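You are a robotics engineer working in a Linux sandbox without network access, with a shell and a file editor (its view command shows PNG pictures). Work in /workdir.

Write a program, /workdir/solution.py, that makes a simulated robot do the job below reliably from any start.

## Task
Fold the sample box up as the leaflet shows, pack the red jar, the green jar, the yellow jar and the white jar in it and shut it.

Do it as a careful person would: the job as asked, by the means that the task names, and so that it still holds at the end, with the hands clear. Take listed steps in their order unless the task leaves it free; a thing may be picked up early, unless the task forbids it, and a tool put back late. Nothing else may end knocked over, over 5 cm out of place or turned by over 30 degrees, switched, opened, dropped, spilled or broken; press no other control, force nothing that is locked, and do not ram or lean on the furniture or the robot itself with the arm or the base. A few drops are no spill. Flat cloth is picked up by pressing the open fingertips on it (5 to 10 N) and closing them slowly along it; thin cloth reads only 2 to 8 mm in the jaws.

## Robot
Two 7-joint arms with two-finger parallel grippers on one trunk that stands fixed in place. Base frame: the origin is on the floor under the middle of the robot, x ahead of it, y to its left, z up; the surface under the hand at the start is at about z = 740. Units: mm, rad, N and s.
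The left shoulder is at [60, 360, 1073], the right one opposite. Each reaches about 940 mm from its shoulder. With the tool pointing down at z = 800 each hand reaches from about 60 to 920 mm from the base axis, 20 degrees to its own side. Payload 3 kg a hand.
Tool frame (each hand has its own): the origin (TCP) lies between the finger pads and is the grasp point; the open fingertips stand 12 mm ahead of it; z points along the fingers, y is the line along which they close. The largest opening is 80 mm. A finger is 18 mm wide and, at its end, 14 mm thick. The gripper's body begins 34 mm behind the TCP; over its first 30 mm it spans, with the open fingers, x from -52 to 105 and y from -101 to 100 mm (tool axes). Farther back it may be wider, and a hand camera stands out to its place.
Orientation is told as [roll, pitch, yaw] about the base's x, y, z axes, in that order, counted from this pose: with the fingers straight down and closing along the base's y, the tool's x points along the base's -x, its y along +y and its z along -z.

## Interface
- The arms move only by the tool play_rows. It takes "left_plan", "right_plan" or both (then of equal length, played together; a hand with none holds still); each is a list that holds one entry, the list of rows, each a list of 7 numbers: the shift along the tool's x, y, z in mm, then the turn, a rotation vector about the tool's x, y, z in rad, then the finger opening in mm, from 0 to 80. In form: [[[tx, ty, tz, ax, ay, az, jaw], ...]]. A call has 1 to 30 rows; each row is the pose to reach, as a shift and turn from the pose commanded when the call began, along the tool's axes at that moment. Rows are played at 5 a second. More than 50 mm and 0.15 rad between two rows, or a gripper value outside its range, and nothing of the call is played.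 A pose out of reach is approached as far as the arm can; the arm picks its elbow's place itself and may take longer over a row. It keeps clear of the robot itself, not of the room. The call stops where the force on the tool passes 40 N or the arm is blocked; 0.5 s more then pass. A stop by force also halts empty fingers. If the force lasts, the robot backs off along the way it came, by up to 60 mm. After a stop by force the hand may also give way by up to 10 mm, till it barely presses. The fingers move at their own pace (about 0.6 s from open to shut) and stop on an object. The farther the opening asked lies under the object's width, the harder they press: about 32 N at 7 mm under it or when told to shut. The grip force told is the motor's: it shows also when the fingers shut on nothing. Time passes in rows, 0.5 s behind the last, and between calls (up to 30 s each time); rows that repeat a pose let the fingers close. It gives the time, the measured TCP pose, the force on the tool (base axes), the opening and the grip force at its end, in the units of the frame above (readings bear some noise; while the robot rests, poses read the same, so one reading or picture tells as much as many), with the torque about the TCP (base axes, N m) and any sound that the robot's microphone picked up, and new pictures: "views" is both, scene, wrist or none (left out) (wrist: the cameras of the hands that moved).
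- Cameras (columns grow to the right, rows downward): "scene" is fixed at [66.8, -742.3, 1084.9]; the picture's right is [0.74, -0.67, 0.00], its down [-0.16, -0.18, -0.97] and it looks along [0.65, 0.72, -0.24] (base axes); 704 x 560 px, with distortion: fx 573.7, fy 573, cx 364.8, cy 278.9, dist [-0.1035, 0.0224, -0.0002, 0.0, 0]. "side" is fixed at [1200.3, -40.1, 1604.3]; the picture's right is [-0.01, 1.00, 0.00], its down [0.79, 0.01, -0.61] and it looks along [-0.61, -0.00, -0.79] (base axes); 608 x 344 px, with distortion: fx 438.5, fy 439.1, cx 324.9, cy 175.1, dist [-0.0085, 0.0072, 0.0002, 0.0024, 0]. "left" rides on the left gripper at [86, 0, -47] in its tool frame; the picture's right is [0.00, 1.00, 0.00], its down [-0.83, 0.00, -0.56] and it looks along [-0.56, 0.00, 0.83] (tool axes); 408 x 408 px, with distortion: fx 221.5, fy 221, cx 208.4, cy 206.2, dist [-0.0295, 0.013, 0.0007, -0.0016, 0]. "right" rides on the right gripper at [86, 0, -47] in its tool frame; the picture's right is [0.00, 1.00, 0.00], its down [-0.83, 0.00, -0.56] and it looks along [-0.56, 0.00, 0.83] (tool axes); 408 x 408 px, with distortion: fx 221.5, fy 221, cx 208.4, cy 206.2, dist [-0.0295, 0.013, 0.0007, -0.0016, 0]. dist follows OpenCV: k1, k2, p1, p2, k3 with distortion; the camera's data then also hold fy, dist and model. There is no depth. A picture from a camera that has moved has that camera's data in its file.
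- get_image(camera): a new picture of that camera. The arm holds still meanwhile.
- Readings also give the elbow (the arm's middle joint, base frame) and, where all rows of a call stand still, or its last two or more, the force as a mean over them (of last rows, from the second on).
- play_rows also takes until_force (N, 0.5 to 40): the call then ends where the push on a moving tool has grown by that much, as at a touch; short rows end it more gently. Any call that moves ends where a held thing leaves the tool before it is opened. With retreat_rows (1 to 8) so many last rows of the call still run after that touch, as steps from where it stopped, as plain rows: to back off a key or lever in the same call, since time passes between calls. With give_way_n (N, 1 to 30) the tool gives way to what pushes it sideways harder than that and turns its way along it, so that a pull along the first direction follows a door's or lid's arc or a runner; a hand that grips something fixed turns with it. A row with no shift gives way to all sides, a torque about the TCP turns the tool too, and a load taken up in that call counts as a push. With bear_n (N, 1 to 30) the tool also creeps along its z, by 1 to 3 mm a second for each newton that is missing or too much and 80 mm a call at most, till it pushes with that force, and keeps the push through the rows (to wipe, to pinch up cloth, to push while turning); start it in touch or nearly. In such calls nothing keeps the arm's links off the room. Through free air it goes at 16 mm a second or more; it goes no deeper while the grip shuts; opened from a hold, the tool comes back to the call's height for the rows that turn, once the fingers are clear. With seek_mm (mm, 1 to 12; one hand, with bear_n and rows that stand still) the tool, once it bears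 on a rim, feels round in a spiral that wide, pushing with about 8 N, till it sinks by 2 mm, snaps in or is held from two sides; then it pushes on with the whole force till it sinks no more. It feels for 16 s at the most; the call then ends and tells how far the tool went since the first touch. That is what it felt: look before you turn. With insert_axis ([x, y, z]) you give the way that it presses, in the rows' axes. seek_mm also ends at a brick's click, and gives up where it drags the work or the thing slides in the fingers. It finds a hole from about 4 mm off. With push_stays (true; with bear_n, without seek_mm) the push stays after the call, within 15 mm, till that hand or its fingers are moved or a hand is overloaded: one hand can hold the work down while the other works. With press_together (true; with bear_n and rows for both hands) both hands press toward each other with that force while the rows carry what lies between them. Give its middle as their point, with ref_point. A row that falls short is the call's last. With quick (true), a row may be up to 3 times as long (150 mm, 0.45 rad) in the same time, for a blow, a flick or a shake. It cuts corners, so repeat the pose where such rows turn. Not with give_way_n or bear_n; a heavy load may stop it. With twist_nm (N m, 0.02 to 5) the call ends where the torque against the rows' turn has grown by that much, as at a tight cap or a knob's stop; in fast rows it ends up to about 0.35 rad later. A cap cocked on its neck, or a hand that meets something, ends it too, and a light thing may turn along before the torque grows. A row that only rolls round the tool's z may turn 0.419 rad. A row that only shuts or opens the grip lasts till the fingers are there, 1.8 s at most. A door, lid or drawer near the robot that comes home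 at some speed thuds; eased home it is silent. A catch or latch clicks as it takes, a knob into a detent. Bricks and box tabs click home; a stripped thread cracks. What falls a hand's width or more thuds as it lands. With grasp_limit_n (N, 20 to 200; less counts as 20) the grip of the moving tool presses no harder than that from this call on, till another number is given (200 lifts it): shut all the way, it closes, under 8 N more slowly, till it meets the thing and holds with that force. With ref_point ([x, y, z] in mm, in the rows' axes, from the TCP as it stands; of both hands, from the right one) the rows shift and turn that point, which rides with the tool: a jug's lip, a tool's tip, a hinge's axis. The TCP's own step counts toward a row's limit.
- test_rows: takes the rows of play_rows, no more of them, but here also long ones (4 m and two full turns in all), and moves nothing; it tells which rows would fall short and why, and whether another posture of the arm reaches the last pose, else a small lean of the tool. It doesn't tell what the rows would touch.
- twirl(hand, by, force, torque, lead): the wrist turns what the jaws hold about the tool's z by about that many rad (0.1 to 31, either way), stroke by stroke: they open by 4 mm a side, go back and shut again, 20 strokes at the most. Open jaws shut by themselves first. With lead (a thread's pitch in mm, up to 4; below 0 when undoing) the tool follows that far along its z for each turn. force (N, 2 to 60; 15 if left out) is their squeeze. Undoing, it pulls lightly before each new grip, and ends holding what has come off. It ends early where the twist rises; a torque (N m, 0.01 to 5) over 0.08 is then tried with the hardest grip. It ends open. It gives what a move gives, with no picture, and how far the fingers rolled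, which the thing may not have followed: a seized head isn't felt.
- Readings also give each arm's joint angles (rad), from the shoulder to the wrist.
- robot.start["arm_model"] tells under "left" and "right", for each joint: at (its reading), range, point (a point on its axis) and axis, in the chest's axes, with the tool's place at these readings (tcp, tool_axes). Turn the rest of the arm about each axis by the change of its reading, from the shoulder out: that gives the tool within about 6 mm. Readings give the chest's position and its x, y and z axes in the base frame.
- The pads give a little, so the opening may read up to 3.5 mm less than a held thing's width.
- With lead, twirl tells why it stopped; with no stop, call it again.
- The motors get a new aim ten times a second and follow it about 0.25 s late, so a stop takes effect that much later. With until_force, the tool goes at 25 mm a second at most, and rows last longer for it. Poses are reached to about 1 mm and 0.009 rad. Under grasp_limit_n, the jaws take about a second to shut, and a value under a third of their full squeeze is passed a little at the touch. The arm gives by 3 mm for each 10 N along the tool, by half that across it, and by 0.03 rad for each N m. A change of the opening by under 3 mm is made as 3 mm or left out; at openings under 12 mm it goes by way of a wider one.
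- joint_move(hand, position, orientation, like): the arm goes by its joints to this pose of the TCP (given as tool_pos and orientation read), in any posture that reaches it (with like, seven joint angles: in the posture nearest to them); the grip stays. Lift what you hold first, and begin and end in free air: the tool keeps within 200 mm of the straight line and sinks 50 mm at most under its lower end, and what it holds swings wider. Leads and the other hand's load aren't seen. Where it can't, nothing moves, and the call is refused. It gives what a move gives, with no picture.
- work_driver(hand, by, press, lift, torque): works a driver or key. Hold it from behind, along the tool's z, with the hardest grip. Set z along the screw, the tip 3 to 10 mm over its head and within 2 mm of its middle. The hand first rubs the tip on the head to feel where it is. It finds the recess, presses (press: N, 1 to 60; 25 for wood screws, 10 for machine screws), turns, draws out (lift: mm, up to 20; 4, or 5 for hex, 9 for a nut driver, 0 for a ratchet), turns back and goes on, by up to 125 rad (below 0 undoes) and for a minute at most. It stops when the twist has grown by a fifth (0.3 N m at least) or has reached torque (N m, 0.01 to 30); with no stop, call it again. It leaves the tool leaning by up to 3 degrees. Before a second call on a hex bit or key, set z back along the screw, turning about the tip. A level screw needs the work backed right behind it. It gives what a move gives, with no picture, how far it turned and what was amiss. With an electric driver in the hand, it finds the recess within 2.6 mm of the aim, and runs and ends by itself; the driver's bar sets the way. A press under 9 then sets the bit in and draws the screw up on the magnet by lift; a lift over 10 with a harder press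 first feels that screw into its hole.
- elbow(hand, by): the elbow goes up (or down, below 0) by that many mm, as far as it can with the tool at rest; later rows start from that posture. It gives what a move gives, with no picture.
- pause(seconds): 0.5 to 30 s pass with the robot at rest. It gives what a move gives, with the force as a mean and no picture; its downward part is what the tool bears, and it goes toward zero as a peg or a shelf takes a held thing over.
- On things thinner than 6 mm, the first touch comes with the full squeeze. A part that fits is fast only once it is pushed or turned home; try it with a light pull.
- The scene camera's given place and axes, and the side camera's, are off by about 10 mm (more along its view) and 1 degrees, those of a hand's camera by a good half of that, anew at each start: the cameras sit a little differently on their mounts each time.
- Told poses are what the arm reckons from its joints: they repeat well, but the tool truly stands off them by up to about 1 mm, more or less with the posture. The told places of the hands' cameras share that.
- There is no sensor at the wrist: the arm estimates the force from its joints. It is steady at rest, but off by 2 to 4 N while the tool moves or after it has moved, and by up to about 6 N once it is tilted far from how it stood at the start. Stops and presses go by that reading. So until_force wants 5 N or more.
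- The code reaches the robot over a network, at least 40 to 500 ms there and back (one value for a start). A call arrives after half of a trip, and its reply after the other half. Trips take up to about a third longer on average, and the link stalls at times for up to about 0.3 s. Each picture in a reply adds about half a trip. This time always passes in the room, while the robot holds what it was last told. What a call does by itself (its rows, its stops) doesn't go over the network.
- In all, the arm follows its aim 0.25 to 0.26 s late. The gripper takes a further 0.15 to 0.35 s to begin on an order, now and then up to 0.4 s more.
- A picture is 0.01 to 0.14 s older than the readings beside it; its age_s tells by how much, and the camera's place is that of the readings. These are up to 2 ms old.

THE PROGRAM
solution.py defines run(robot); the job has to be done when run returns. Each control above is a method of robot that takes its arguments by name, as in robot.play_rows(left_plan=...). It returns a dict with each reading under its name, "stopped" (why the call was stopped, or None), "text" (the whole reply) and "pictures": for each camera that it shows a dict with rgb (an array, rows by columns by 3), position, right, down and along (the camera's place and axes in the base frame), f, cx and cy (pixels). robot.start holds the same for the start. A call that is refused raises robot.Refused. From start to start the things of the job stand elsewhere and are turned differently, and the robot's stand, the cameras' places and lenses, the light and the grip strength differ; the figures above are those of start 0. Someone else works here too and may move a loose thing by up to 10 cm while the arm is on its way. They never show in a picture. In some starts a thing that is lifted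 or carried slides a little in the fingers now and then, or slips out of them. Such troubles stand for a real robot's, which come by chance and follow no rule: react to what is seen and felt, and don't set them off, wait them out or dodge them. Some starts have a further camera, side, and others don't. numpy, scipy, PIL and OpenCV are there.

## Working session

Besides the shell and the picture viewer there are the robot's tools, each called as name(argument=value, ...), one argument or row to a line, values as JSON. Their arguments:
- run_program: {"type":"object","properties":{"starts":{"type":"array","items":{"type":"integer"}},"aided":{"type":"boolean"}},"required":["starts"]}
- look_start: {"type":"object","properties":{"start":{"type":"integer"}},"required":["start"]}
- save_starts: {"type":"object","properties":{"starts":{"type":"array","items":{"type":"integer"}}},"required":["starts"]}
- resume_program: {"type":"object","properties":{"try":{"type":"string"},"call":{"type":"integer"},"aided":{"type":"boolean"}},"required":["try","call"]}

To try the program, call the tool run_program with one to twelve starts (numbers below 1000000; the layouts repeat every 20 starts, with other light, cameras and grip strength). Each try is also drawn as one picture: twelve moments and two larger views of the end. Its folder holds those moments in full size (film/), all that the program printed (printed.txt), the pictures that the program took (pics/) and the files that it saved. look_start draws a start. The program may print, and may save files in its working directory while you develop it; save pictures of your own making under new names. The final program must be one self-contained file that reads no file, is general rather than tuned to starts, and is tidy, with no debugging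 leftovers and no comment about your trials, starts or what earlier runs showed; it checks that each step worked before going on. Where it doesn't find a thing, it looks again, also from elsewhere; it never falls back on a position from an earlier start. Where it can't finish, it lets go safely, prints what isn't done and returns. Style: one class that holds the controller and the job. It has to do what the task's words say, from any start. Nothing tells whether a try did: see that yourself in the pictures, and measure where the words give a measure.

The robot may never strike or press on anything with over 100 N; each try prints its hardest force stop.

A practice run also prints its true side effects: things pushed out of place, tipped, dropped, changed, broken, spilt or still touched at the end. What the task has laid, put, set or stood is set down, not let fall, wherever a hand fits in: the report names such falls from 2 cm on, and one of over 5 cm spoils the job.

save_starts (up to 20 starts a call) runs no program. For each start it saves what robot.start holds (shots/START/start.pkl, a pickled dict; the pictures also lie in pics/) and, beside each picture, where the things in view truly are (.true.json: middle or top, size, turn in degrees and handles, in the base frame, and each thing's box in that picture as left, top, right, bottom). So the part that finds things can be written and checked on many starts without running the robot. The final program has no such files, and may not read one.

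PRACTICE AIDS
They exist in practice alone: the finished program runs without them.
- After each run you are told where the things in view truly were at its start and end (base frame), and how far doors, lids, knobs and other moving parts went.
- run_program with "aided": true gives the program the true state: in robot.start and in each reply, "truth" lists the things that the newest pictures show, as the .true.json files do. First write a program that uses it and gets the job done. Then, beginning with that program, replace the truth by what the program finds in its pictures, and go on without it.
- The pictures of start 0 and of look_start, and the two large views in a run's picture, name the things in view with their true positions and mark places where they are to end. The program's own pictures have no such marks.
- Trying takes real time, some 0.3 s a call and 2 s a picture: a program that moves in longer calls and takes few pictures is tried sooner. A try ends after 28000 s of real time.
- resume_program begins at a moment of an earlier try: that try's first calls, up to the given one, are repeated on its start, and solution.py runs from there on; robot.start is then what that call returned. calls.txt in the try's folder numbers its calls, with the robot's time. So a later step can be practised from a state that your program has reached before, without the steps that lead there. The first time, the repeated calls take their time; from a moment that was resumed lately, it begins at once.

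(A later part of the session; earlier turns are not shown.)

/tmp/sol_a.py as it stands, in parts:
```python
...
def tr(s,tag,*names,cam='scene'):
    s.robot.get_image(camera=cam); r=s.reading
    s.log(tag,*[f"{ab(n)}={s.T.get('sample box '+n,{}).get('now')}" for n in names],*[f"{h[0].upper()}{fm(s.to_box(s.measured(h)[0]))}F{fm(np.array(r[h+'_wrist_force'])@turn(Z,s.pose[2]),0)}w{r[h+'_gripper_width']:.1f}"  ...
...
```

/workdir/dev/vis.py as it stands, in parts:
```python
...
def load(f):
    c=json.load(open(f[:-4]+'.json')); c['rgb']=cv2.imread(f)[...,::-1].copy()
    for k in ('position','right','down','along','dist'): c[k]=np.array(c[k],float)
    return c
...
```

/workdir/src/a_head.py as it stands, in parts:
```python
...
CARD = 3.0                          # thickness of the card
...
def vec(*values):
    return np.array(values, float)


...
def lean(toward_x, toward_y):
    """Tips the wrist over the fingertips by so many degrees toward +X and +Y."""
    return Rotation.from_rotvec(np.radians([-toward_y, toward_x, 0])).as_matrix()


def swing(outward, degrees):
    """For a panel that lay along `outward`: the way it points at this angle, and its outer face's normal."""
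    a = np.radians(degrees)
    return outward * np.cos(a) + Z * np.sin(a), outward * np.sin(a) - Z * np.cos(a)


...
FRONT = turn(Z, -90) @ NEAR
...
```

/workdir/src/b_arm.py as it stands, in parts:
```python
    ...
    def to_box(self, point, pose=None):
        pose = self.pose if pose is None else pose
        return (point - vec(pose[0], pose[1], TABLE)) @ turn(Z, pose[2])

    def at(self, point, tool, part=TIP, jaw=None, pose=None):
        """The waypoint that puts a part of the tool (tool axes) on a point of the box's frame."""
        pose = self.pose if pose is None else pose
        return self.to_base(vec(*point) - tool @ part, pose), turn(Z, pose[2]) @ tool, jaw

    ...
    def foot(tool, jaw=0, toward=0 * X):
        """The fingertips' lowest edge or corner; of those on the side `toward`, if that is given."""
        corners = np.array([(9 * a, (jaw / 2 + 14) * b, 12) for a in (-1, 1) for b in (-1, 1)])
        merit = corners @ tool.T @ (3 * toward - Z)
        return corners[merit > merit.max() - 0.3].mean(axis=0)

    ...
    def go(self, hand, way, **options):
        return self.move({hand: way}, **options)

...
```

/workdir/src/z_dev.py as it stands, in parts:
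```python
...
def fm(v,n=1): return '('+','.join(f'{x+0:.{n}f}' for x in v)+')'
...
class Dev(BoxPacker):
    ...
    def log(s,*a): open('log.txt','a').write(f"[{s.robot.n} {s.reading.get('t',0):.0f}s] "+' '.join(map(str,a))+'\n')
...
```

```bash
cd /workdir && cat runs/083_start64/log.txt | cut -c1-260; sed -n 50,112p runs/083_start64/trace.txt | cut -c1-230
```

```text
[0 547s] == raise the back wall 
[0 547s]   drag (474,-127,180)
[10 565s] look q0.96 (475,-127,180) err(0.0,-0.7)y0.1
[29 607s] look q0.96 (476,-127,180) err(0.2,-0.8)y0.1 fla=19/19
[52 668s] look q0.99 (477,-128,180) err(-0.8,-1.3)y0.2 bac=37/37 lid=5/5 fla=19/19
[52 668s] == fold the wings and the flap in 
[105 806s]   stop play<fold_edges<a stopped in row 3 (left hand): the force on the tool passed its limit at 40 N (the readings are from 
[105 807s]   TROUBLE a hand ran into something
[119 829s]   TEXT play<look_down<find_box<look ['right hand : row 7 (row 7: the arm is stretched; short by 7.0 mm and 0.0 rad)']
[120 834s]   TEXT play<look_down<find_box<look ['right hand : row 1 (row 1: the arm is stretched; short by 6.0 mm and 0.0 rad)']
[123 836s]   stop play<perch<look<look stopped in row 11 (left hand): the force on the tool passed its limit at 60 N (the readings are from
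[123 836s]   TEXT play<perch<look<look ['left hand : row 11 (row 11: the arm would meet the other arm; short by 8.0 mm and 0.017 rad)']
[123 844s] look q0.51 (480,-286,358) err(6.7,-143.0)y177.0 tilt34 bac=37/34 lid=5/3 fw=92/90 nw=92/15 fla=69/73
[123 844s]   TROUBLE a hand ran into something
[127 848s]   stop play<perch<look<look stopped in row 3 (left hand): the force on the tool passed its limit at 47 N (the readings are from 
[127 848s]   TEXT play<perch<look<look ['left hand : row 3 (row 3: the arm would meet the other arm; short by 11.0 mm and 0.017 rad)']
[127 850s] look q0.51 (480,-286,358) err(6.7,-143.0)y177.0 tilt34 bac=37/34 lid=5/3 fw=92/90 nw=92/15 fla=69/73
[127 850s]   TROUBLE a hand ran into something
[129 854s] end
50 667.9 elbow perch<look<look<succeeds<achieve L(-0.5,-130.9,262.0)F(-0,0,2)w80q0.9 R(-0.5,200.3,261.6)F(-1,1,-1)w80q-0.2  
51 None get_image photos<perch<look<look<succeeds   
52 None get_image photos<perch<look<look<succeeds   
53 673.1 play_rows play<hold<hold_lid L(0.5,123.9,78.8)F(-0,1,2)w50q0.6 R(0.8,200.5,261.7)F(-2,0,-3)w80q-0.2  
54 None get_image photos<check_unmoved<hold<hold_lid<fold_edges   
55 677.2 play_rows play<hold<hold_lid L(0.4,156.1,19.9)F(-0,1,1)w50q0.5 R(0.8,200.4,261.7)F(-2,0,-3)w80q-0.2  
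56 680.0 play_rows play<hold<hold_lid L(-0.2,156.6,17.7)F(-0,2,2)w50q0.5 R(0.8,200.4,261.7)F(-2,0,-3)w80q-0.2 stopped in row 10 (left hand): the force on the tool changed by as much as was asked; the  
57 681.7 play_rows play<hold<hold_lid L(-0.2,156.6,17.4)F(1,0,5)w50q0.5 R(0.8,200.3,261.8)F(-2,0,-3)w80q-0.2  
58 683.5 play_rows play<press<hold L(-0.4,156.7,17.0)F(6,-4,22)w50q0.5 R(1.2,200.1,262.0)F(-2,0,-3)w80q-0.2  
59 685.6 play_rows play<crease<fold_edges L(-0.5,156.8,17.0)F(6,-4,23)w50q0.5 R(-137.9,248.6,96.4)F(-1,-0,-2)w0q-0.2  
60 687.1 play_rows play<settle<find_edge L(-0.5,156.8,17.0)F(5,-4,22)w50q0.5 R(-149.6,239.7,34.6)F(-1,0,-2)w0q-0.1  
61 688.7 play_rows play<settle<find_edge L(-0.6,156.8,17.0)F(5,-4,22)w50q0.5 R(-149.5,238.8,17.3)F(-2,1,-1)w0q-0.1  
62 690.8 play_rows play<find_edge<lift_edge L(-0.6,156.9,17.0)F(5,-4,22)w50q0.5 R(-150.1,238.5,14.8)F(-2,0,-1)w0q-0.1  
63 694.2 play_rows play<touch<find_edge L(-0.6,156.9,17.1)F(5,-3,22)w50q0.5 R(-138.6,238.6,14.5)F(-6,0,1)w0q-0.1 stopped in row 13 (right hand): the force on the tool changed by as much as was asked; the 
64 696.0 play_rows play<touch<find_edge L(-0.6,157.1,17.1)F(5,-3,22)w50q0.5 R(-138.3,239.1,14.9)F(-7,1,-3)w0q-0.1 stopped in row 5 (right hand): the force on the tool changed by as much as was asked; the  
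65 697.5 play_rows play<lift_edge<crease L(-0.5,157.2,17.0)F(5,-3,22)w50q0.5 R(-137.5,239.3,15.5)F(-14,3,-3)w0q-0.1  
66 704.0 play_rows play<lift_edge<crease L(-0.2,157.5,16.8)F(5,-2,22)w50q0.6 R(-127.6,240.1,40.6)F(-11,3,0)w0q-0.1  
67 705.5 play_rows play<lift_edge<crease L(-0.2,157.5,16.9)F(5,-1,21)w50q0.6 R(-145.0,238.8,42.0)F(-0,-2,-2)w0q-0.1  
68 706.8 play_rows play<bend<crease L(-0.4,156.7,16.9)F(4,-2,21)w50q0.6 R(-148.4,238.1,88.9)F(-2,-1,-4)w0q-0.1  
69 708.1 play_rows play<bend<crease L(-0.4,156.7,16.9)F(6,-2,22)w50q0.6 R(-148.3,239.3,36.7)F(-1,0,-2)w0q-0.1  
70 709.5 play_rows play<bend<crease L(-0.4,156.7,16.9)F(5,-1,21)w50q0.6 R(-148.6,238.7,16.6)F(-1,0,-1)w0q-0.1  
71 713.2 play_rows play<touch<bend L(-0.5,156.8,16.9)F(5,-1,21)w50q0.5 R(-136.2,238.5,16.7)F(-5,-0,-1)w0q-0.1 stopped in row 13 (right hand): the force on the tool changed by as much as was asked; the 
72 714.7 play_rows play<touch<bend L(-0.5,156.8,16.9)F(5,-1,21)w50q0.5 R(-134.9,238.6,17.1)F(-9,-1,-0)w0q-0.1  
73 720.5 play_rows play<bend<crease L(-0.5,156.8,16.9)F(4,-1,21)w50q0.5 R(-66.5,238.9,31.1)F(-1,-2,3)w0q-0.1  
74 728.4 pause wait<bend<crease<fold_edges<a L(-0.6,156.9,16.9)F(4,-1,21)w50q0.5 R(-66.5,239.0,30.7)F(-2,-2,2)w0q-0.1  
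75 730.5 play_rows play<bend<crease L(-0.7,156.9,16.9)F(4,-0,21)w50q0.5 R(-111.5,238.4,44.6)F(-0,-0,-2)w0q-0.1  
76 731.9 play_rows play<bend<crease L(-0.7,156.9,16.9)F(4,-1,21)w50q0.5 R(-117.4,238.5,89.7)F(-1,1,-3)w0q-0.1  
77 734.2 play_rows play<crease<fold_edges L(-0.7,156.9,16.9)F(3,-2,22)w50q0.5 R(137.6,249.1,96.6)F(-2,0,-2)w0q-0.1  
78 735.7 play_rows play<settle<find_edge L(-0.8,156.9,16.8)F(4,-1,23)w50q0.5 R(149.9,240.2,34.5)F(-3,1,-1)w0q-0.1  
79 737.4 play_rows play<settle<find_edge L(-0.8,156.9,16.8)F(3,-1,23)w50q0.5 R(149.1,238.6,17.2)F(-2,-1,-1)w0q-0.0  
80 739.2 play_rows play<find_edge<lift_edge L(-0.8,157.0,16.8)F(3,-1,22)w50q0.5 R(149.6,238.5,16.6)F(-3,0,-0)w0q-0.0  
81 742.1 play_rows play<touch<find_edge L(-0.8,157.0,16.8)F(3,-1,22)w50q0.5 R(142.4,239.4,16.2)F(-2,2,-1)w0q-0.0 stopped in row 10 (right hand): the force on the tool changed by as much as was asked; the 
82 743.6 play_rows play<touch<find_edge L(-0.9,157.0,16.8)F(3,-0,22)w50q0.5 R(142.3,239.1,16.5)F(-1,1,-2)w0q-0.0 stopped in row 3 (right hand): the force on the tool changed by as much as was asked; the  
83 745.1 play_rows play<lift_edge<crease L(-1.2,156.9,17.1)F(2,-0,22)w50q0.5 R(140.7,239.3,15.9)F(8,3,-1)w0q-0.0  
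84 751.6 play_rows play<lift_edge<crease L(-2.3,157.0,16.9)F(1,1,21)w50q0.5 R(126.8,238.6,39.9)F(-1,0,-2)w0q-0.1  
85 753.0 play_rows play<lift_edge<crease L(-2.3,157.0,16.9)F(0,1,21)w50q0.5 R(148.5,238.5,43.8)F(-3,1,-3)w0q-0.1  
86 754.3 play_rows play<bend<crease L(-0.4,156.7,16.9)F(0,0,21)w50q0.5 R(147.8,238.5,89.5)F(-0,-0,-3)w0q-0.1  
87 755.6 play_rows play<bend<crease L(-0.4,156.7,16.9)F(1,2,22)w50q0.5 R(147.5,238.3,36.2)F(-1,-0,-1)w0q-0.1  
88 757.0 play_rows play<bend<crease L(-0.4,156.7,16.9)F(1,1,21)w50q0.5 R(148.5,238.5,16.3)F(-2,0,-1)w0q-0.1  
89 759.6 play_rows play<touch<bend L(-0.4,156.7,16.9)F(1,1,21)w50q0.5 R(142.0,239.0,17.0)F(-0,0,-3)w0q-0.1 stopped in row 8 (right hand): the force on the tool changed by as much as was asked; the  
90 761.3 play_rows play<touch<bend L(-0.4,156.7,16.9)F(1,1,21)w50q0.5 R(142.0,239.0,16.7)F(0,1,-3)w0q-0.1 stopped in row 4 (right hand): the force on the tool changed by as much as was asked; the  
91 767.1 play_rows play<bend<crease L(-2.6,156.4,16.8)F(-1,0,22)w50q0.5 R(68.5,238.8,29.7)F(-0,1,-1)w0q-0.1  
92 775.0 pause wait<bend<crease<fold_edges<a L(-2.5,156.5,16.8)F(-1,0,22)w50q0.5 R(68.5,238.7,29.8)F(-0,1,-1)w0q-0.1  
93 777.1 play_rows play<bend<crease L(-2.5,156.5,16.8)F(-1,0,22)w50q0.5 R(113.4,239.1,45.8)F(-3,1,-3)w0q-0.1  
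94 778.4 play_rows play<bend<crease L(-2.5,156.5,16.9)F(-2,0,21)w50q0.5 R(119.2,238.6,90.2)F(-2,1,-2)w0q-0.1  
95 780.0 play_rows play<bend<fold_edges L(-2.5,156.5,16.8)F(-1,0,23)w50q0.5 R(-0.1,336.1,84.6)F(-2,-0,-3)w0q-0.2  
96 781.3 play_rows play<bend<fold_edges L(-2.5,156.5,16.8)F(-1,-0,24)w50q0.5 R(-0.5,336.2,37.4)F(-2,-0,-2)w0q-0.2  
97 782.8 play_rows play<bend<fold_edges L(-2.5,156.5,16.8)F(-1,0,23)w50q0.5 R(-0.4,335.6,17.3)F(-1,1,-0)w0q-0.2  
98 785.9 play_rows play<touch<bend L(-2.4,156.5,16.8)F(-1,0,22)w50q0.5 R(-0.4,327.1,18.3)F(-1,1,-3)w0q-0.2 stopped in row 11 (right hand): the force on the tool changed by as much as was asked; the 
99 787.7 play_rows play<touch<bend L(-2.4,156.5,16.8)F(-1,0,22)w50q0.5 R(-0.2,326.8,18.2)F(-1,1,-1)w0q-0.2 stopped in row 5 (right hand): the force on the tool changed by as much as was asked; the  
100 792.4 play_rows play<bend<fold_edges L(-2.4,156.5,16.8)F(-1,0,22)w50q0.5 R(-1.1,268.6,40.1)F(-2,5,-1)w0q-0.1  
101 800.2 pause wait<bend<fold_edges<a<succeeds L(-2.4,156.5,16.8)F(-1,-0,23)w50q0.5 R(-1.0,268.5,40.0)F(-2,5,-0)w0q-0.1  
102 802.3 play_rows play<bend<fold_edges L(-2.3,156.5,16.8)F(-1,0,23)w50q0.5 R(-0.2,308.8,33.8)F(-2,-1,-1)w0q-0.1  
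103 803.6 play_rows play<bend<fold_edges L(-2.3,156.5,16.8)F(-2,1,22)w50q0.5 R(0.4,314.6,79.5)F(-2,0,-4)w0q-0.2  
104 805.5 play_rows play<fold_edges<a L(-2.3,156.5,16.8)F(-1,-0,23)w50q0.5 R(0.4,330.2,213.6)F(-3,-1,-3)w0q-0.3  
105 806.9 play_rows play<fold_edges<a L(-2.0,155.9,17.6)F(1,1,2)w50q0.5 R(-0.1,330.2,213.1)F(-3,-1,-3)w0q-0.3 stopped in row 3 (left hand): the force on the tool passed its limit at 40 N (the readings 
106 809.0 play_rows play<let_go<let_go L(-1.6,141.9,69.8)F(2,1,0)w50q0.6 R(-0.1,330.2,213.1)F(-2,-1,-2)w0q-0.3  
107 811.0 play_rows play<let_go<let_go L(-1.4,142.2,69.9)F(1,1,0)w50q0.6 R(0.3,330.2,267.8)F(-3,1,-3)w0q-0.2  
108 813.3 play_rows play<rise<perch<look L(-1.6,141.1,260.7)F(-0,1,1)w50q0.7 R(0.1,330.2,267.6)F(-2,1,-3)w0q-0.2  
109 815.8 play_rows play<perch<look<look L(0.8,-130.2,261.3)F(0,1,-0)w80q0.8 R(-0.6,199.9,261.7)F(-2,1,-2)w80q-0.1  
110 817.0 elbow perch<look<look<succeeds<achieve L(0.8,-130.1,261.3)F(0,1,-0)w80q0.8 R(-0.5,200.4,261.8)F(-2,1,-2)w80q-0.1  
111 None get_image photos<perch<look<look<succeeds   
112 None get_image photos<perch<look<look<succeeds   
```

View /workdir/runs/083_start64/film.png

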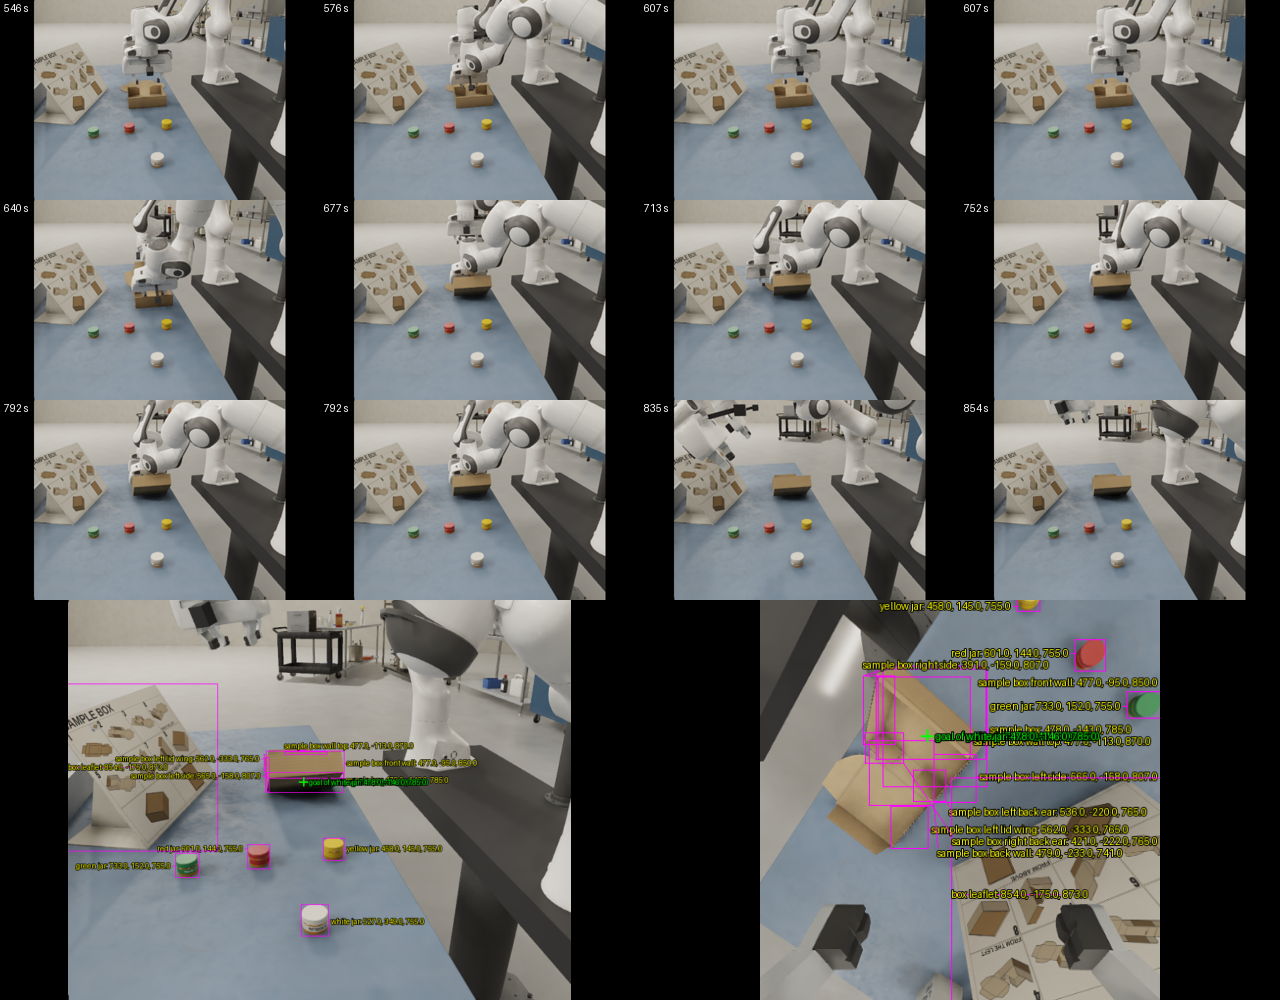

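```bash
cd /workdir && ls runs/083_start64/film runs/083_start64/pics | head -60; ls /tmp/*.png | head -50; cat runs/083_start64/printed.txt | tail -30 | cut -c1-400
```

```text
runs/083_start64/film:
00_546s.png
01_576s.png
02_607s.png
03_607s.png
04_640s.png
05_677s.png
06_713s.png
07_752s.png
08_792s.png
09_792s.png
10_835s.png
11_854s.png

runs/083_start64/pics:
310_right.json
310_right.png
312_left.json
312_left.png
319_left.json
319_left.png
320_right.json
320_right.png
322_left.json
322_left.png
340_left.json
340_left.png
341_right.json
341_right.png
343_left.json
343_left.png
364_left.json
364_left.png
365_right.json
365_right.png
367_left.json
367_left.png
428_left.json
428_left.png
429_right.json
429_right.png
431_left.json
431_left.png
432_right.json
432_right.png
434_left.json
434_left.png
435_right.json
435_right.png
439_left.json
439_left.png
440_right.json
440_right.png
/tmp/a.png
/tmp/g.png
/tmp/leaf_check.png
/tmp/m.png
/tmp/m1.png
/tmp/r.png
fold the wings and the flap in: a hand ran into something
fold the wings and the flap in: a hand ran into something
fold the wings and the flap in: a hand ran into something
Not done: fold the wings and the flap in; pack the red jar; pack the green jar; pack the yellow jar; pack the white jar; shut the lid
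```

```bash
cd /workdir && cat runs/082_start64/log.txt | cut -c1-260; tail -25 runs/082_start64/solution.py | cut -c1-200
```

```text
[7 690s] held bw=29.7 lid=4.7 lf=19.8 llw=0.2 rlw=0.2 L(1.9,157.2,16.8)F(3,-7,22)w49.9 R(1.4,245.5,262.4)F(-2,-1,-2)w77.6
[8 690s] held bw=29.7 lid=4.7 lf=19.8 llw=0.2 rlw=0.2 L(1.9,157.2,16.8)F(3,-7,22)w49.9 R(1.4,245.5,262.4)F(-2,-1,-2)w77.6
[8 690s] box(-0.2,16.3,49.0) tilt34
[27 740s] far bw=29.7 lid=4.6 lf=19.7 llw=89.9 rlw=0.2 L(1.7,157.4,17.1)F(3,-2,21)w49.9 R(-116.5,238.4,89.6)F(-2,0,-3)w0.0
[46 788s] near bw=29.7 lid=4.6 lf=19.7 llw=89.9 rlw=93.8 L(1.4,157.4,16.9)F(-2,-1,22)w50.3 R(117.7,238.7,89.8)F(-1,1,-3)w0.0
[56 814s] flap bw=29.7 lid=4.5 lf=74.4 llw=89.9 rlw=93.7 L(1.5,157.5,16.9)F(-2,-2,22)w50.3 R(-0.5,314.9,76.2)F(-2,-1,-3)w0.0
[59 820s] released bw=28.5 lid=6.3 lf=74.4 llw=89.9 rlw=93.7 L(-0.1,127.6,63.3)F(0,0,1)w50.3 R(-2.5,330.5,210.6)F(-1,1,-3)w0.0
[59 820s] box(1.0,1.0,1.0) tilt0
[64 827s] look q0.98 (477,-128,181) err(0.1,-1.2)y0.4 bac=24/28 lid=13/6 fw=89/90 nw=94/94 fla=19/74
[64 827s] end
    d.run(); d.log('end')
FIRST,LAST=0,0
STATE=b'eJztnV+IXFcdx2f2TzbGrZjSmNa/kVBJQUKLFvugbOw+GDt0wbxoS8kyuzuTu81kdp2ddRNptAjZdMsVhJz4UAVBFBGsD4U+KA3Jgw+BPtQHqYJ9ENuCIEjpg31QiLMzu2Z29t5zz73n9/udc2a+n5Bk9557f7/v73MnOzN3ZjfPT1z/c7nU5bI6ER9YbCwv
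def tr(s,tag,*names,cam='scene'):
    s.robot.get_image(camera=cam); r=s.reading
    s.log(tag,*[f"{ab(n)}={s.T.get('sample box '+n,{}).get('now')}" for n in names],*[f"{h[0].upper()}{fm(s.to_box(s.measured(h)[0]))}F{fm(np.array(r[h+'_wrist_force'])@turn(Z,s.pose[2]),0)}w{r[h+'_gr
def experiment(s):
    N=('back wall','lid','lid flap','left lid wing','right lid wing')
    def box():
        b=s.T.get('sample box'); return f"box{fm(s.to_box(np.array(b['centre'])))} tilt{b.get('tilt')}"
    arc=[vec(0,76.5,CARD)+75.5*swing(Y,a)[0] for a in np.arange(s.angles['back']+18,5,-4)]
    tool=lean(0,-18)@FRONT
    s.hold('left',(0,152,CARD),tool,50,by_way_of=arc)
    tr(s,'held',*N); tr(s,'held',*N,cam='left'); s.log(box())
    s.crease('right', 'far wing', (-82, 243), 45.5, lean(0, 20) @ BACK, 158, 32)
    tr(s,'far',*N)
    s.crease('right', 'near wing', (82, 243), 45.5, lean(0, 20) @ BACK, 158, 32)
    tr(s,'near',*N)
    s.crease('right', 'flap', (0, 272.5), 44.5, lean(0, 20) @ BACK, 122, 33, lifting_tool=NEAR)
    tr(s,'flap',*N)
    s.go('right', s.at((0, 330, 200), BACK))
    s.go('left',[s.at(p,tool,s.foot(tool,50)) for p in arc[::-1]],step=6)
    tr(s,'released',*N,cam='left'); s.log(box())
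    s.look(['back','lid'],['far wing'],['near wing'],['flap'],height=220)
Dev.run=experiment
```

View /tmp/leaf_check.png

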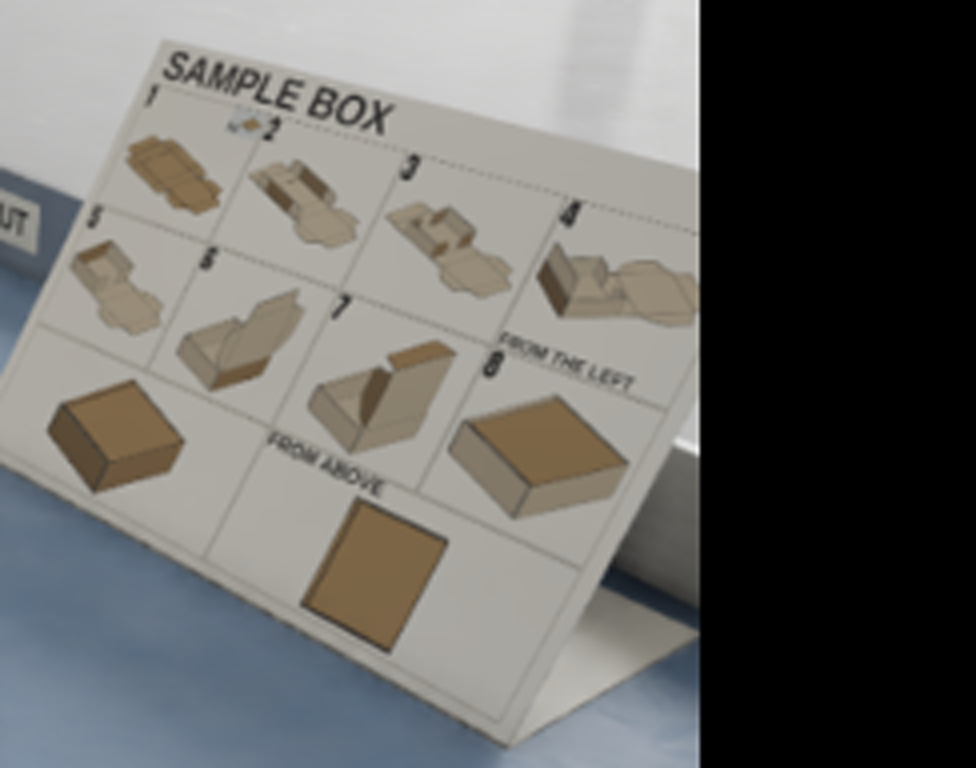

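View /workdir/runs/083_start64/film/06_713s.png

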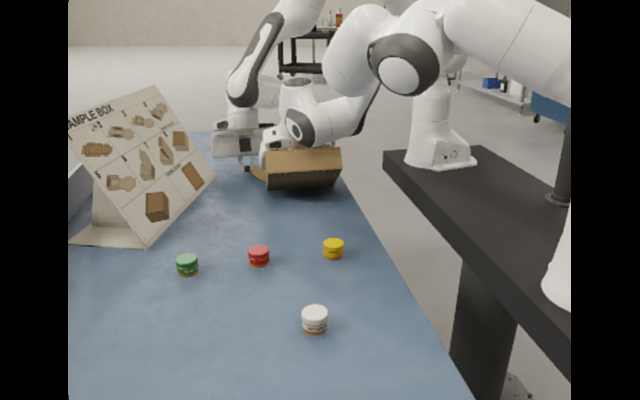

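```bash
cd /workdir && grep -n "stopped in row 3" -A2 runs/083_start64/calls.txt | head; tail -30 runs/083_start64/calls.txt | cut -c1-250; ls shots | head -30; python3 -c "
import json,glob
f=sorted(glob.glob('shots/*/pics/*scene*.true.json'))[0]; print(f)
for t in json.load(open(f)): print(t)
" | cut -c1-420
```

```text
363 787.7 s play_rows
364 792.4 s play_rows
365 800.2 s pause
366 802.3 s play_rows
367 803.6 s play_rows
368 805.5 s play_rows
369 806.9 s play_rows
370 809.0 s play_rows
371 811.0 s play_rows
372 813.3 s play_rows
373 815.8 s play_rows
374 817.0 s elbow
375 817.3 s get_image
376 817.9 s get_image
377 823.2 s play_rows
378 823.6 s get_image
379 824.1 s get_image
380 828.6 s play_rows
381 829.0 s get_image
382 829.5 s get_image
383 834.5 s play_rows
384 835.6 s play_rows
385 836.0 s get_image
386 836.5 s get_image
387 844.0 s play_rows
388 846.1 s play_rows
389 848.2 s play_rows
390 849.9 s play_rows
391 852.0 s play_rows
392 854.0 s play_rows
0
1
10
11
12
13
14
15
16
17
18
19
2
3
4
5
6
7
8
9
shots/0/pics/000_scene.true.json
time_s
things
```

```bash
cd /workdir && sed -n '/^10[2-6] /p' runs/083_start64/joints.txt; grep -n "def fold_wing" -A22 dev/src_078/d_job.py | cut -c1-140; dev/x runs/083_start64/state_052.pkl <<'E'
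N=('back wall','lid','lid flap','left lid wing','right lid wing')
def box():
    b=s.T.get('sample box'); return f"box{fm(s.to_box(np.array(b['centre'])))} tilt{b.get('tilt')}"
tr(s,'held',*N,cam='left'); s.log(box())
s.robot.get_image(camera='right')
tool=lean(0,-18)@FRONT
arc=[vec(0,76.5,CARD)+75.5*swing(Y,a)[0] for a in np.arange(s.angles['back']+19,5,-4)]
try:
    s.go('left',[s.at(p,tool,s.foot(tool,50)) for p in arc[::-1]],step=6)
except RuntimeError as e: s.log(e)
s.log(s.reading['text'])
tr(s,'released',*N,cam='left'); s.log(box())
E
```

```text
102 0.548 1.148 0.545 1.351 -0.531 0.527 -0.393 -0.058 0.375 -0.148 2.48 0.871 0.525 -2.583
103 0.548 1.148 0.545 1.351 -0.531 0.527 -0.393 -0.037 0.237 -0.204 2.524 0.733 0.595 -2.464
104 0.548 1.148 0.545 1.351 -0.531 0.527 -0.393 0.016 -0.169 -0.253 2.599 -0.068 0.7 -1.756
105 0.548 1.145 0.545 1.354 -0.527 0.532 -0.394 0.016 -0.168 -0.253 2.599 -0.066 0.7 -1.758
106 0.485 1.007 0.583 1.482 -0.506 0.552 -0.391 0.016 -0.168 -0.253 2.599 -0.066 0.7 -1.758
348:    def fold_wing(self, side, sign):
349-        self.make_room(*[(236, 205, 305)] * (sign < 0))
350-        self.hold_lid()
351-        self.crease('right', side + ' wing', (sign * 82, 243), 45.5, lean(0, 20) @ BACK, 158, 32)
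352-
353-    def fold_flap(self):
354-        self.make_room()
355-        self.hold_lid()
356-        self.go('right', self.at((0, 335, 120), lean(0, 10) @ BACK, jaw=0))
357-        self.crease('right', 'flap', (0, 272.5), 44.5, lean(0, 20) @ BACK, 122, 33, lifting_tool=NEAR)
358-
359-    # ------------------------------------------------------------------ the jars
360-
361-    def is_packed(self, name):
362-        """Whether a jar stands in the box, clear of where the wings and the flap come down."""
363-        if name not in self.jars or not self.rolled() or self.axis[name][2] < 1:
364-            return False
365-        x, y, _ = self.to_box(vec(*self.jars[name], TABLE))
366-        return abs(x) < 57 and -42 < y < 56
367-
368-    def gap(self, place, name):
369-        """How far a place is from the middle of the nearest other jar."""
370-        return min([np.linalg.norm(place - other) for key, other in self.jars.items() if key != name] + [np.inf])
```

resume_program(
  try="083_start64",
  call=368,
  aided=true,
)

```text
start 64: the program ran to its end; ended at 811 s after 4 calls; force stops 0; side effects: none; picture: runs/084_start64/film.png
truly, at the start (base frame, mm): sample box middle [493.0, -123.0, 741.0], turned -171.0 degrees; red jar middle [601.0, 144.0, 755.0], turned 68.0 degrees; sample box inside top [493.0, -124.0, 743.0], turned -171.0 degrees; green jar middle [733.0, 152.0, 755.0], turned -144.0 degrees; yellow jar middle [458.0, 145.0, 755.0], turned -33.0 degrees; white jar middle [527.0, 349.0, 755.0], turned -173.0 degrees; sample box left back ear middle [620.0, -207.0, 741.0], turned to 0.0 degrees (shut 90.0, open 0.0); sample box left side middle [605.0, -105.0, 741.0], turned to -0.0 degrees (shut 90.0, open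 0.0); box leaflet middle [854.0, -175.0, 873.0], turned -107.0 degrees; sample box left lid wing middle [625.0, -309.0, 741.0], turned to 0.0 degrees (shut 90.0, open 0.0); sample box back wall middle [509.0, -225.0, 741.0], turned to -0.0 degrees (shut 90.0, open 0.0); sample box left front ear middle [589.0, -4.0, 741.0], turned to -0.0 degrees (shut 90.0, open 0.0); sample box lid middle [524.0, -322.0, 741.0], turned to 0.0 degrees (shut 90.0, open 0.0); sample box front wall middle [477.0, -21.0, 741.0], turned to -0.0 degrees (shut 90.0, open 0.0); sample box wall top middle [473.0, 9.0, 741.0], turned to -0.0 degrees (shut 90.0, open 0.0); sample box right back ear middle [397.0, -241.0, 741.0], turned to 0.0 degrees (shut 90.0, open 0.0)
truly, at the end (base frame, mm): sample box middle [475.0, -142.0, 785.0], turned -180.0 degrees; red jar middle [601.0, 144.0, 755.0], turned 68.0 degrees; sample box inside top [475.0, -144.0, 785.0], turned -180.0 degrees; green jar middle [733.0, 152.0, 755.0], turned -144.0 degrees; yellow jar middle [458.0, 145.0, 755.0], turned -33.0 degrees; white jar middle [527.0, 349.0, 755.0], turned -173.0 degrees; sample box back wall middle [475.0, -231.0, 741.0], turned to 34.7 degrees (shut 90.0, open 0.0); sample box right back ear middle [417.0, -219.0, 764.0], turned to 85.9 degrees (shut 90.0, open 0.0); sample box left back ear middle [532.0, -218.0, 765.0], turned to 86.9 degrees (shut 90.0, open 0.0); sample box lid middle [475.0, -329.0, 745.0], turned to 2.8 degrees (shut 90.0, open 0.0); sample box left lid wing middle [557.0, -331.0, 765.0], turned to 90.2 degrees (shut 90.0, open 0.0); sample box right side middle [388.0, -157.0, 807.0], turned to 89.1 degrees (shut 90.0, open 0.0); sample box left side middle [562.0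, -157.0, 807.0], turned to 89.1 degrees (shut 90.0, open 0.0); sample box right lid wing middle [373.0, -332.0, 750.0], turned to 15.2 degrees (shut 90.0, open 0.0); sample box wall top middle [475.0, -111.0, 871.0], turned to 88.4 degrees (shut 90.0, open 0.0); sample box lid flap middle [475.0, -406.0, 770.0], turned to 72.6 degrees (shut 90.0, open 0.0)
truly, parts that move: sample box left back ear turns from 90 (shut) to 0 (open) degrees: 0 at the start, 0 to 87.8 on the way, 86.9 at the end; sample box left side turns from 90 (shut) to 0 (open) degrees: -0 at the start, -0 to 89.2 on the way, 89.1 at the end; sample box left lid wing turns from 90 (shut) to 0 (open) degrees: 0 at the start, 0 to 152.4 on the way, 90.2 at the end; sample box back wall turns from 90 (shut) to 0 (open) degrees: -0 at the start, -0.1 to 36.9 on the way, 34.7 at the end; sample box left front ear turns from 90 (shut) to 0 (open) degrees: -0 at the start, -0 to 90.8 on the way, 89.6 at the end; sample box lid turns from 90 (shut) to 0 (open) degrees: 0 at the start, 0 to 18.7 on the way, 2.8 at the end; sample box front wall turns from 90 (shut) to 0 (open) degrees: -0 at the start, -0 to 90.5 on the way, 89.5 at the end; sample box wall top turns from 90 (shut) to 0 (open) degrees: -0 at the start, -0 to 88.6 on the way, 88.4 at the end
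```

```bash
cd /workdir && cat runs/084_start64/log.txt | cut -c1-400; sed -n 28,50p runs/083_start64/trace.txt | cut -c1-200; ls runs/084_start64/pics
```

```text
[1 806s] held bw=34.8 lid=1.9 lf=72.9 llw=90.3 rlw=15.2 L(-4.0,157.4,17.0)F(-1,-0,23)w49.9 R(-1.3,331.5,213.4)F(-3,-1,-3)w0.0
[1 806s] box(-1.1,18.3,49.0) tilt37
[3 810s] t: 810.3
left_tool_pos: [473.3, -251.3, 806.5]
left_orientation: [-0.002, -0.304, -1.574]
left_wrist_force: [-0.6, -0.6, 0.5]
left_torque: [0.14, -0.06, 0.05]
left_gripper_width: 49.9
left_gripper_force: 0.0
left_joint angles: [0.454, 0.963, 0.583, 1.573, -0.513, 0.525, -0.386]
left_elbow: [309.1, 187.9, 1197.0]
right_tool_pos: [479.8, -459.1, 952.9]
right_orientation: [-0.007, 0.002, 1.574]
right_wrist_force: [3.1, 1.1, -2.3]
right_torque: [-0.38, 0.38, 0.07]
right_gripper_width: 0.0
right_gripper_force: 22.3
right_joint angles: [0.016, -0.168, -0.253, 2.599, -0.066, 0.7, -1.758]
right_elbow: [86.1, -380.0, 1397.9]
left joints allow a turn about the tool's z of: [3.491, -3.142]
chest position: [-0.0, 0.2, 1073.0]
chest axes: [[1.0, 0.0, 0.0], [0.0, 1.0, 0.0], [0.0, 0.0, 1.0]]
[4 810s] released bw=34.7 lid=2.8 lf=72.6 llw=90.2 rlw=15.2 L(3.9,123.6,66.5)F(1,1,0)w49.9 R(-1.9,331.4,212.9)F(-3,-1,-2)w0.0
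[4 810s] box(1.8,14.3,45.0) tilt35
[4 810s] end
28 None get_image photos<perch<look<look<raise_back_wall   
29 None get_image photos<perch<look<look<raise_back_wall   
30 611.3 play_rows play<hold<raise_back_wall L(0.6,-71.2,95.3)F(1,1,1)w69q0.8 R(0.1,244.4,151.6)F(-1,0,-1)w80q-0.2  
31 None get_image photos<check_unmoved<hold<raise_back_wall<a   
32 613.1 play_rows play<hold<raise_back_wall L(0.5,-70.8,73.7)F(1,3,2)w69q0.7 R(0.2,244.4,151.6)F(-1,-0,-1)w80q-0.2  
33 615.8 play_rows play<hold<raise_back_wall L(0.2,-71.5,71.3)F(1,2,3)w69q0.7 R(0.1,244.4,151.6)F(-2,-0,-1)w80q-0.2 stopped in row 9 (left hand): the force on the tool changed by as much as was asked;
34 617.5 play_rows play<hold<raise_back_wall L(0.2,-71.4,71.2)F(2,2,7)w69q0.7 R(0.2,244.4,151.6)F(-1,0,-1)w80q-0.2  
35 619.3 play_rows play<press<hold L(0.2,-70.3,70.7)F(6,2,26)w69q0.7 R(0.5,244.4,151.9)F(-1,-0,-1)w80q-0.2  
36 623.0 play_rows play<scoop_flap<raise_back_wall L(0.1,-70.4,70.8)F(6,2,25)w69q0.7 R(0.4,287.9,50.6)F(-1,1,-0)w80q-0.2  
37 624.6 play_rows play<scoop_flap<raise_back_wall L(-0.0,-70.4,70.8)F(5,2,24)w69q0.7 R(1.1,287.2,30.8)F(-2,-0,-1)w80q-0.1  
38 627.6 play_rows play<touch<scoop_flap L(-0.1,-70.4,70.8)F(5,1,25)w69q0.7 R(1.1,278.6,31.0)F(-1,2,-1)w80q-0.1 stopped in row 10 (right hand): the force on the tool changed by as much as was asked; t
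39 629.3 play_rows play<touch<scoop_flap L(-0.2,-70.4,70.8)F(5,2,24)w69q0.7 R(0.5,278.1,31.4)F(-1,1,-2)w80q-0.1 stopped in row 4 (right hand): the force on the tool changed by as much as was asked; th
40 633.0 play_rows play<scoop_flap<raise_back_wall L(-0.4,-71.8,70.9)F(4,0,24)w69q0.7 R(0.1,240.2,151.4)F(-3,2,-2)w80q-0.2  
41 640.2 play_rows play<scoop_flap<raise_back_wall L(-1.4,-72.2,70.7)F(2,-0,23)w69q0.7 R(0.4,261.5,111.5)F(-3,-1,-1)w3q-0.2  
42 647.1 play_rows play<raise_back_wall<a L(-1.8,-71.8,70.7)F(3,-1,24)w69q0.7 R(-1.2,32.5,219.1)F(-2,1,-2)w3q0.3  
43 648.4 play_rows play<raise_back_wall<a L(-1.8,-72.3,70.7)F(2,-1,26)w69q0.7 R(-1.5,14.4,215.2)F(-2,3,-1)w3q0.4  
44 652.3 pause wait<raise_back_wall<a<succeeds<achieve L(-1.6,-72.3,70.7)F(2,-2,26)w69q0.7 R(-1.3,14.5,215.1)F(-2,3,-1)w3q0.4  
45 657.3 play_rows play<raise_back_wall<a L(-1.5,-70.1,70.7)F(1,3,26)w69q0.7 R(-0.4,221.0,155.5)F(-3,-2,-1)w3q0.1  
46 659.6 play_rows play<grip<raise_back_wall L(-1.5,-70.6,70.7)F(1,2,25)w69q0.7 R(0.4,221.2,155.3)F(-2,-1,0)w50q0.1  
47 660.9 play_rows play<raise_back_wall<a L(-1.5,-70.5,70.7)F(1,2,25)w69q0.7 R(-0.5,221.9,205.1)F(-2,-1,-4)w50q0.1  
48 663.3 play_rows play<rise<perch<look L(0.2,-70.4,251.3)F(-0,0,0)w69q1.1 R(0.2,221.3,262.0)F(-1,-1,-3)w50q0.1  
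49 666.8 play_rows play<perch<look<look L(-0.5,-131.0,262.0)F(0,-0,1)w80q0.9 R(-0.5,200.2,261.6)F(-1,1,-1)w80q-0.2  
50 667.9 elbow perch<look<look<succeeds<achieve L(-0.5,-130.9,262.0)F(-0,0,2)w80q0.9 R(-0.5,200.3,261.6)F(-1,1,-1)w80q-0.2  
423_left.json
423_left.png
424_right.json
424_right.png
426_left.json
426_left.png
```

View /workdir/runs/083_start64/film/04_640s.png

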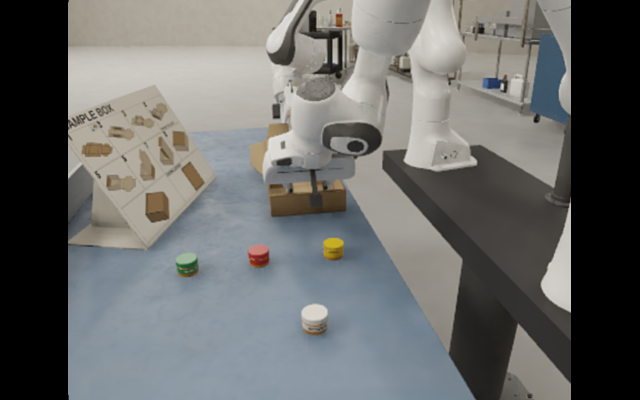

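```bash
cd /workdir && grep -n "def hold_lid" -A8 dev/src_078/d_job.py | cut -c1-140; cat dev/G | head -40; cat dev/lifts.py | head -40; cat /tmp/p.py
```

```text
345:    def hold_lid(self):
346-        self.hold('left', (0, 152, CARD), lean(0, -18) @ FRONT, 50)
347-
348-    def fold_wing(self, side, sign):
349-        self.make_room(*[(236, 205, 305)] * (sign < 0))
350-        self.hold_lid()
351-        self.crease('right', side + ' wing', (sign * 82, 243), 45.5, lean(0, 20) @ BACK, 158, 32)
352-
353-    def fold_flap(self):
#!/usr/bin/env python3
# G run [limit]: smallest arm-arm gaps by step
import sys,os,re,glob; sys.path.insert(0,'/workdir/dev')
from arm import *
lim=float(sys.argv[2]) if len(sys.argv)>2 else 60
for d in sorted(glob.glob(f'/workdir/runs/{sys.argv[1]}_*')):
    steps=[(int(m.group(1)),m.group(2)) for l in open(d+'/log.txt') if (m:=re.match(r'\[(\d+) \d+s\] == (.*?)\s*$',l))]
    best={}
    for r in np.loadtxt(d+'/joints.txt'):
        g=gap(panda('left',r[1:8]),panda('right',r[8:15])); st=[n for c,n in steps if c<r[0]][-1]
        if g[0]<best.get(st,(lim,))[0]: best[st]=(g[0],g[1],g[2],int(r[0]),r[3],r[10])
    print(d.split('/')[-1],'; '.join('%s %.0f(%d,%d)@%d q%.1f/%.1f'%(k.replace('the ',''),*v) for k,v in best.items()))
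import re,sys,glob,numpy as np
rows=[]
for d in sorted(sum([glob.glob(f'runs/{r}_start*') for r in sys.argv[1:]],[])):
    steps=[(int(m.group(1)),m.group(2).strip()) for l in open(d+'/log.txt') if (m:=re.match(r'\[(\d+) \d+s\] == (.*)',l))]
    T=[l.split() for l in open(d+'/trace.txt')]
    for i,(c,name) in enumerate(steps):
        end=steps[i+1][0] if i+1<len(steps) else 1e9
        L=[t for t in T if c<int(t[0])<=end and len(t)>5 and ('find_edge' in t[3] or 'lift_edge' in t[3])]
        if not L: continue
        k=4 if ('near side' in name or 'roll' in name) else 5
        def P(t): return [float(x) for x in re.match(r'.\((.*?)\)F\((.*?)\)',t[k]).group(1).split(',')], [float(x) for x in re.match(r'.\((.*?)\)F\((.*?)\)',t[k]).group(2).split(',')]
        low=[t for t in L if t[3].startswith('play<find_edge')]; tc=[t for t in L if 'touch' in t[3]]; li=[t for t in L if t[3].startswith('play<lift_edge')]
        if not low or not tc: print('odd',d,name); continue
        base=re.sub(r' \d$','',name); again=i+1<len(steps) and steps[i+1][1].startswith(base)
        rows.append((base,d[5:],again,P(low[0])[0][2],'T' if 'stopped' in low[0] else '',P(tc[-1])[0][2],P(li[0])[0][2] if li else 0,np.hypot(*P(li[0])[1][:2]) if li else 0,np.hypot(*P(li[1])[1][:2]) if len(li)>1 else 0))
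for b in sorted({r[0] for r in rows}):
    R=[r for r in rows if r[0]==b]; ok=np.array([[r[3],r[5],r[6],r[7],r[8]] for r in R if not r[2]])
    print(b,len(R),'touched',sum(r[4]=='T' for r in R),'ok: low/touch/press z, Fpress, Ftop min',ok.min(0).round(1),'med',np.median(ok,0).round(1),'max',ok.max(0).round(1))
    for r in R:
        if r[2]: print('    FAIL',r[1],r[3:7],round(r[7]),round(r[8]))
import re
def sub(f,a,b,n=1):
    s=open('src/'+f).read(); assert s.count(a)>=1,(f,a); assert n!=1 or s.count(a)==1,(f,a,s.count(a)); open('src/'+f,'w').write(s.replace(a,b))
def between(f,a,b,new):
    s=open('src/'+f).read(); i=s.index(a); j=s.index(b,i); open('src/'+f,'w').write(s[:i]+new+s[j:])
```

```bash
cd /workdir && python3 -c "
from PIL import Image
a=[Image.open(f'runs/084_start64/pics/{n}.png').convert('RGB') for n in ('423_left','426_left')]+[Image.open(f'runs/083_start64/pics/{n}.png').convert('RGB') for n in ('428_left','429_right')]
m=Image.new('RGB',(408*4,408))
for i,x in enumerate(a): m.paste(x,(408*i,0))
m.save('/tmp/m.png')"
```

```text
(no output)
```

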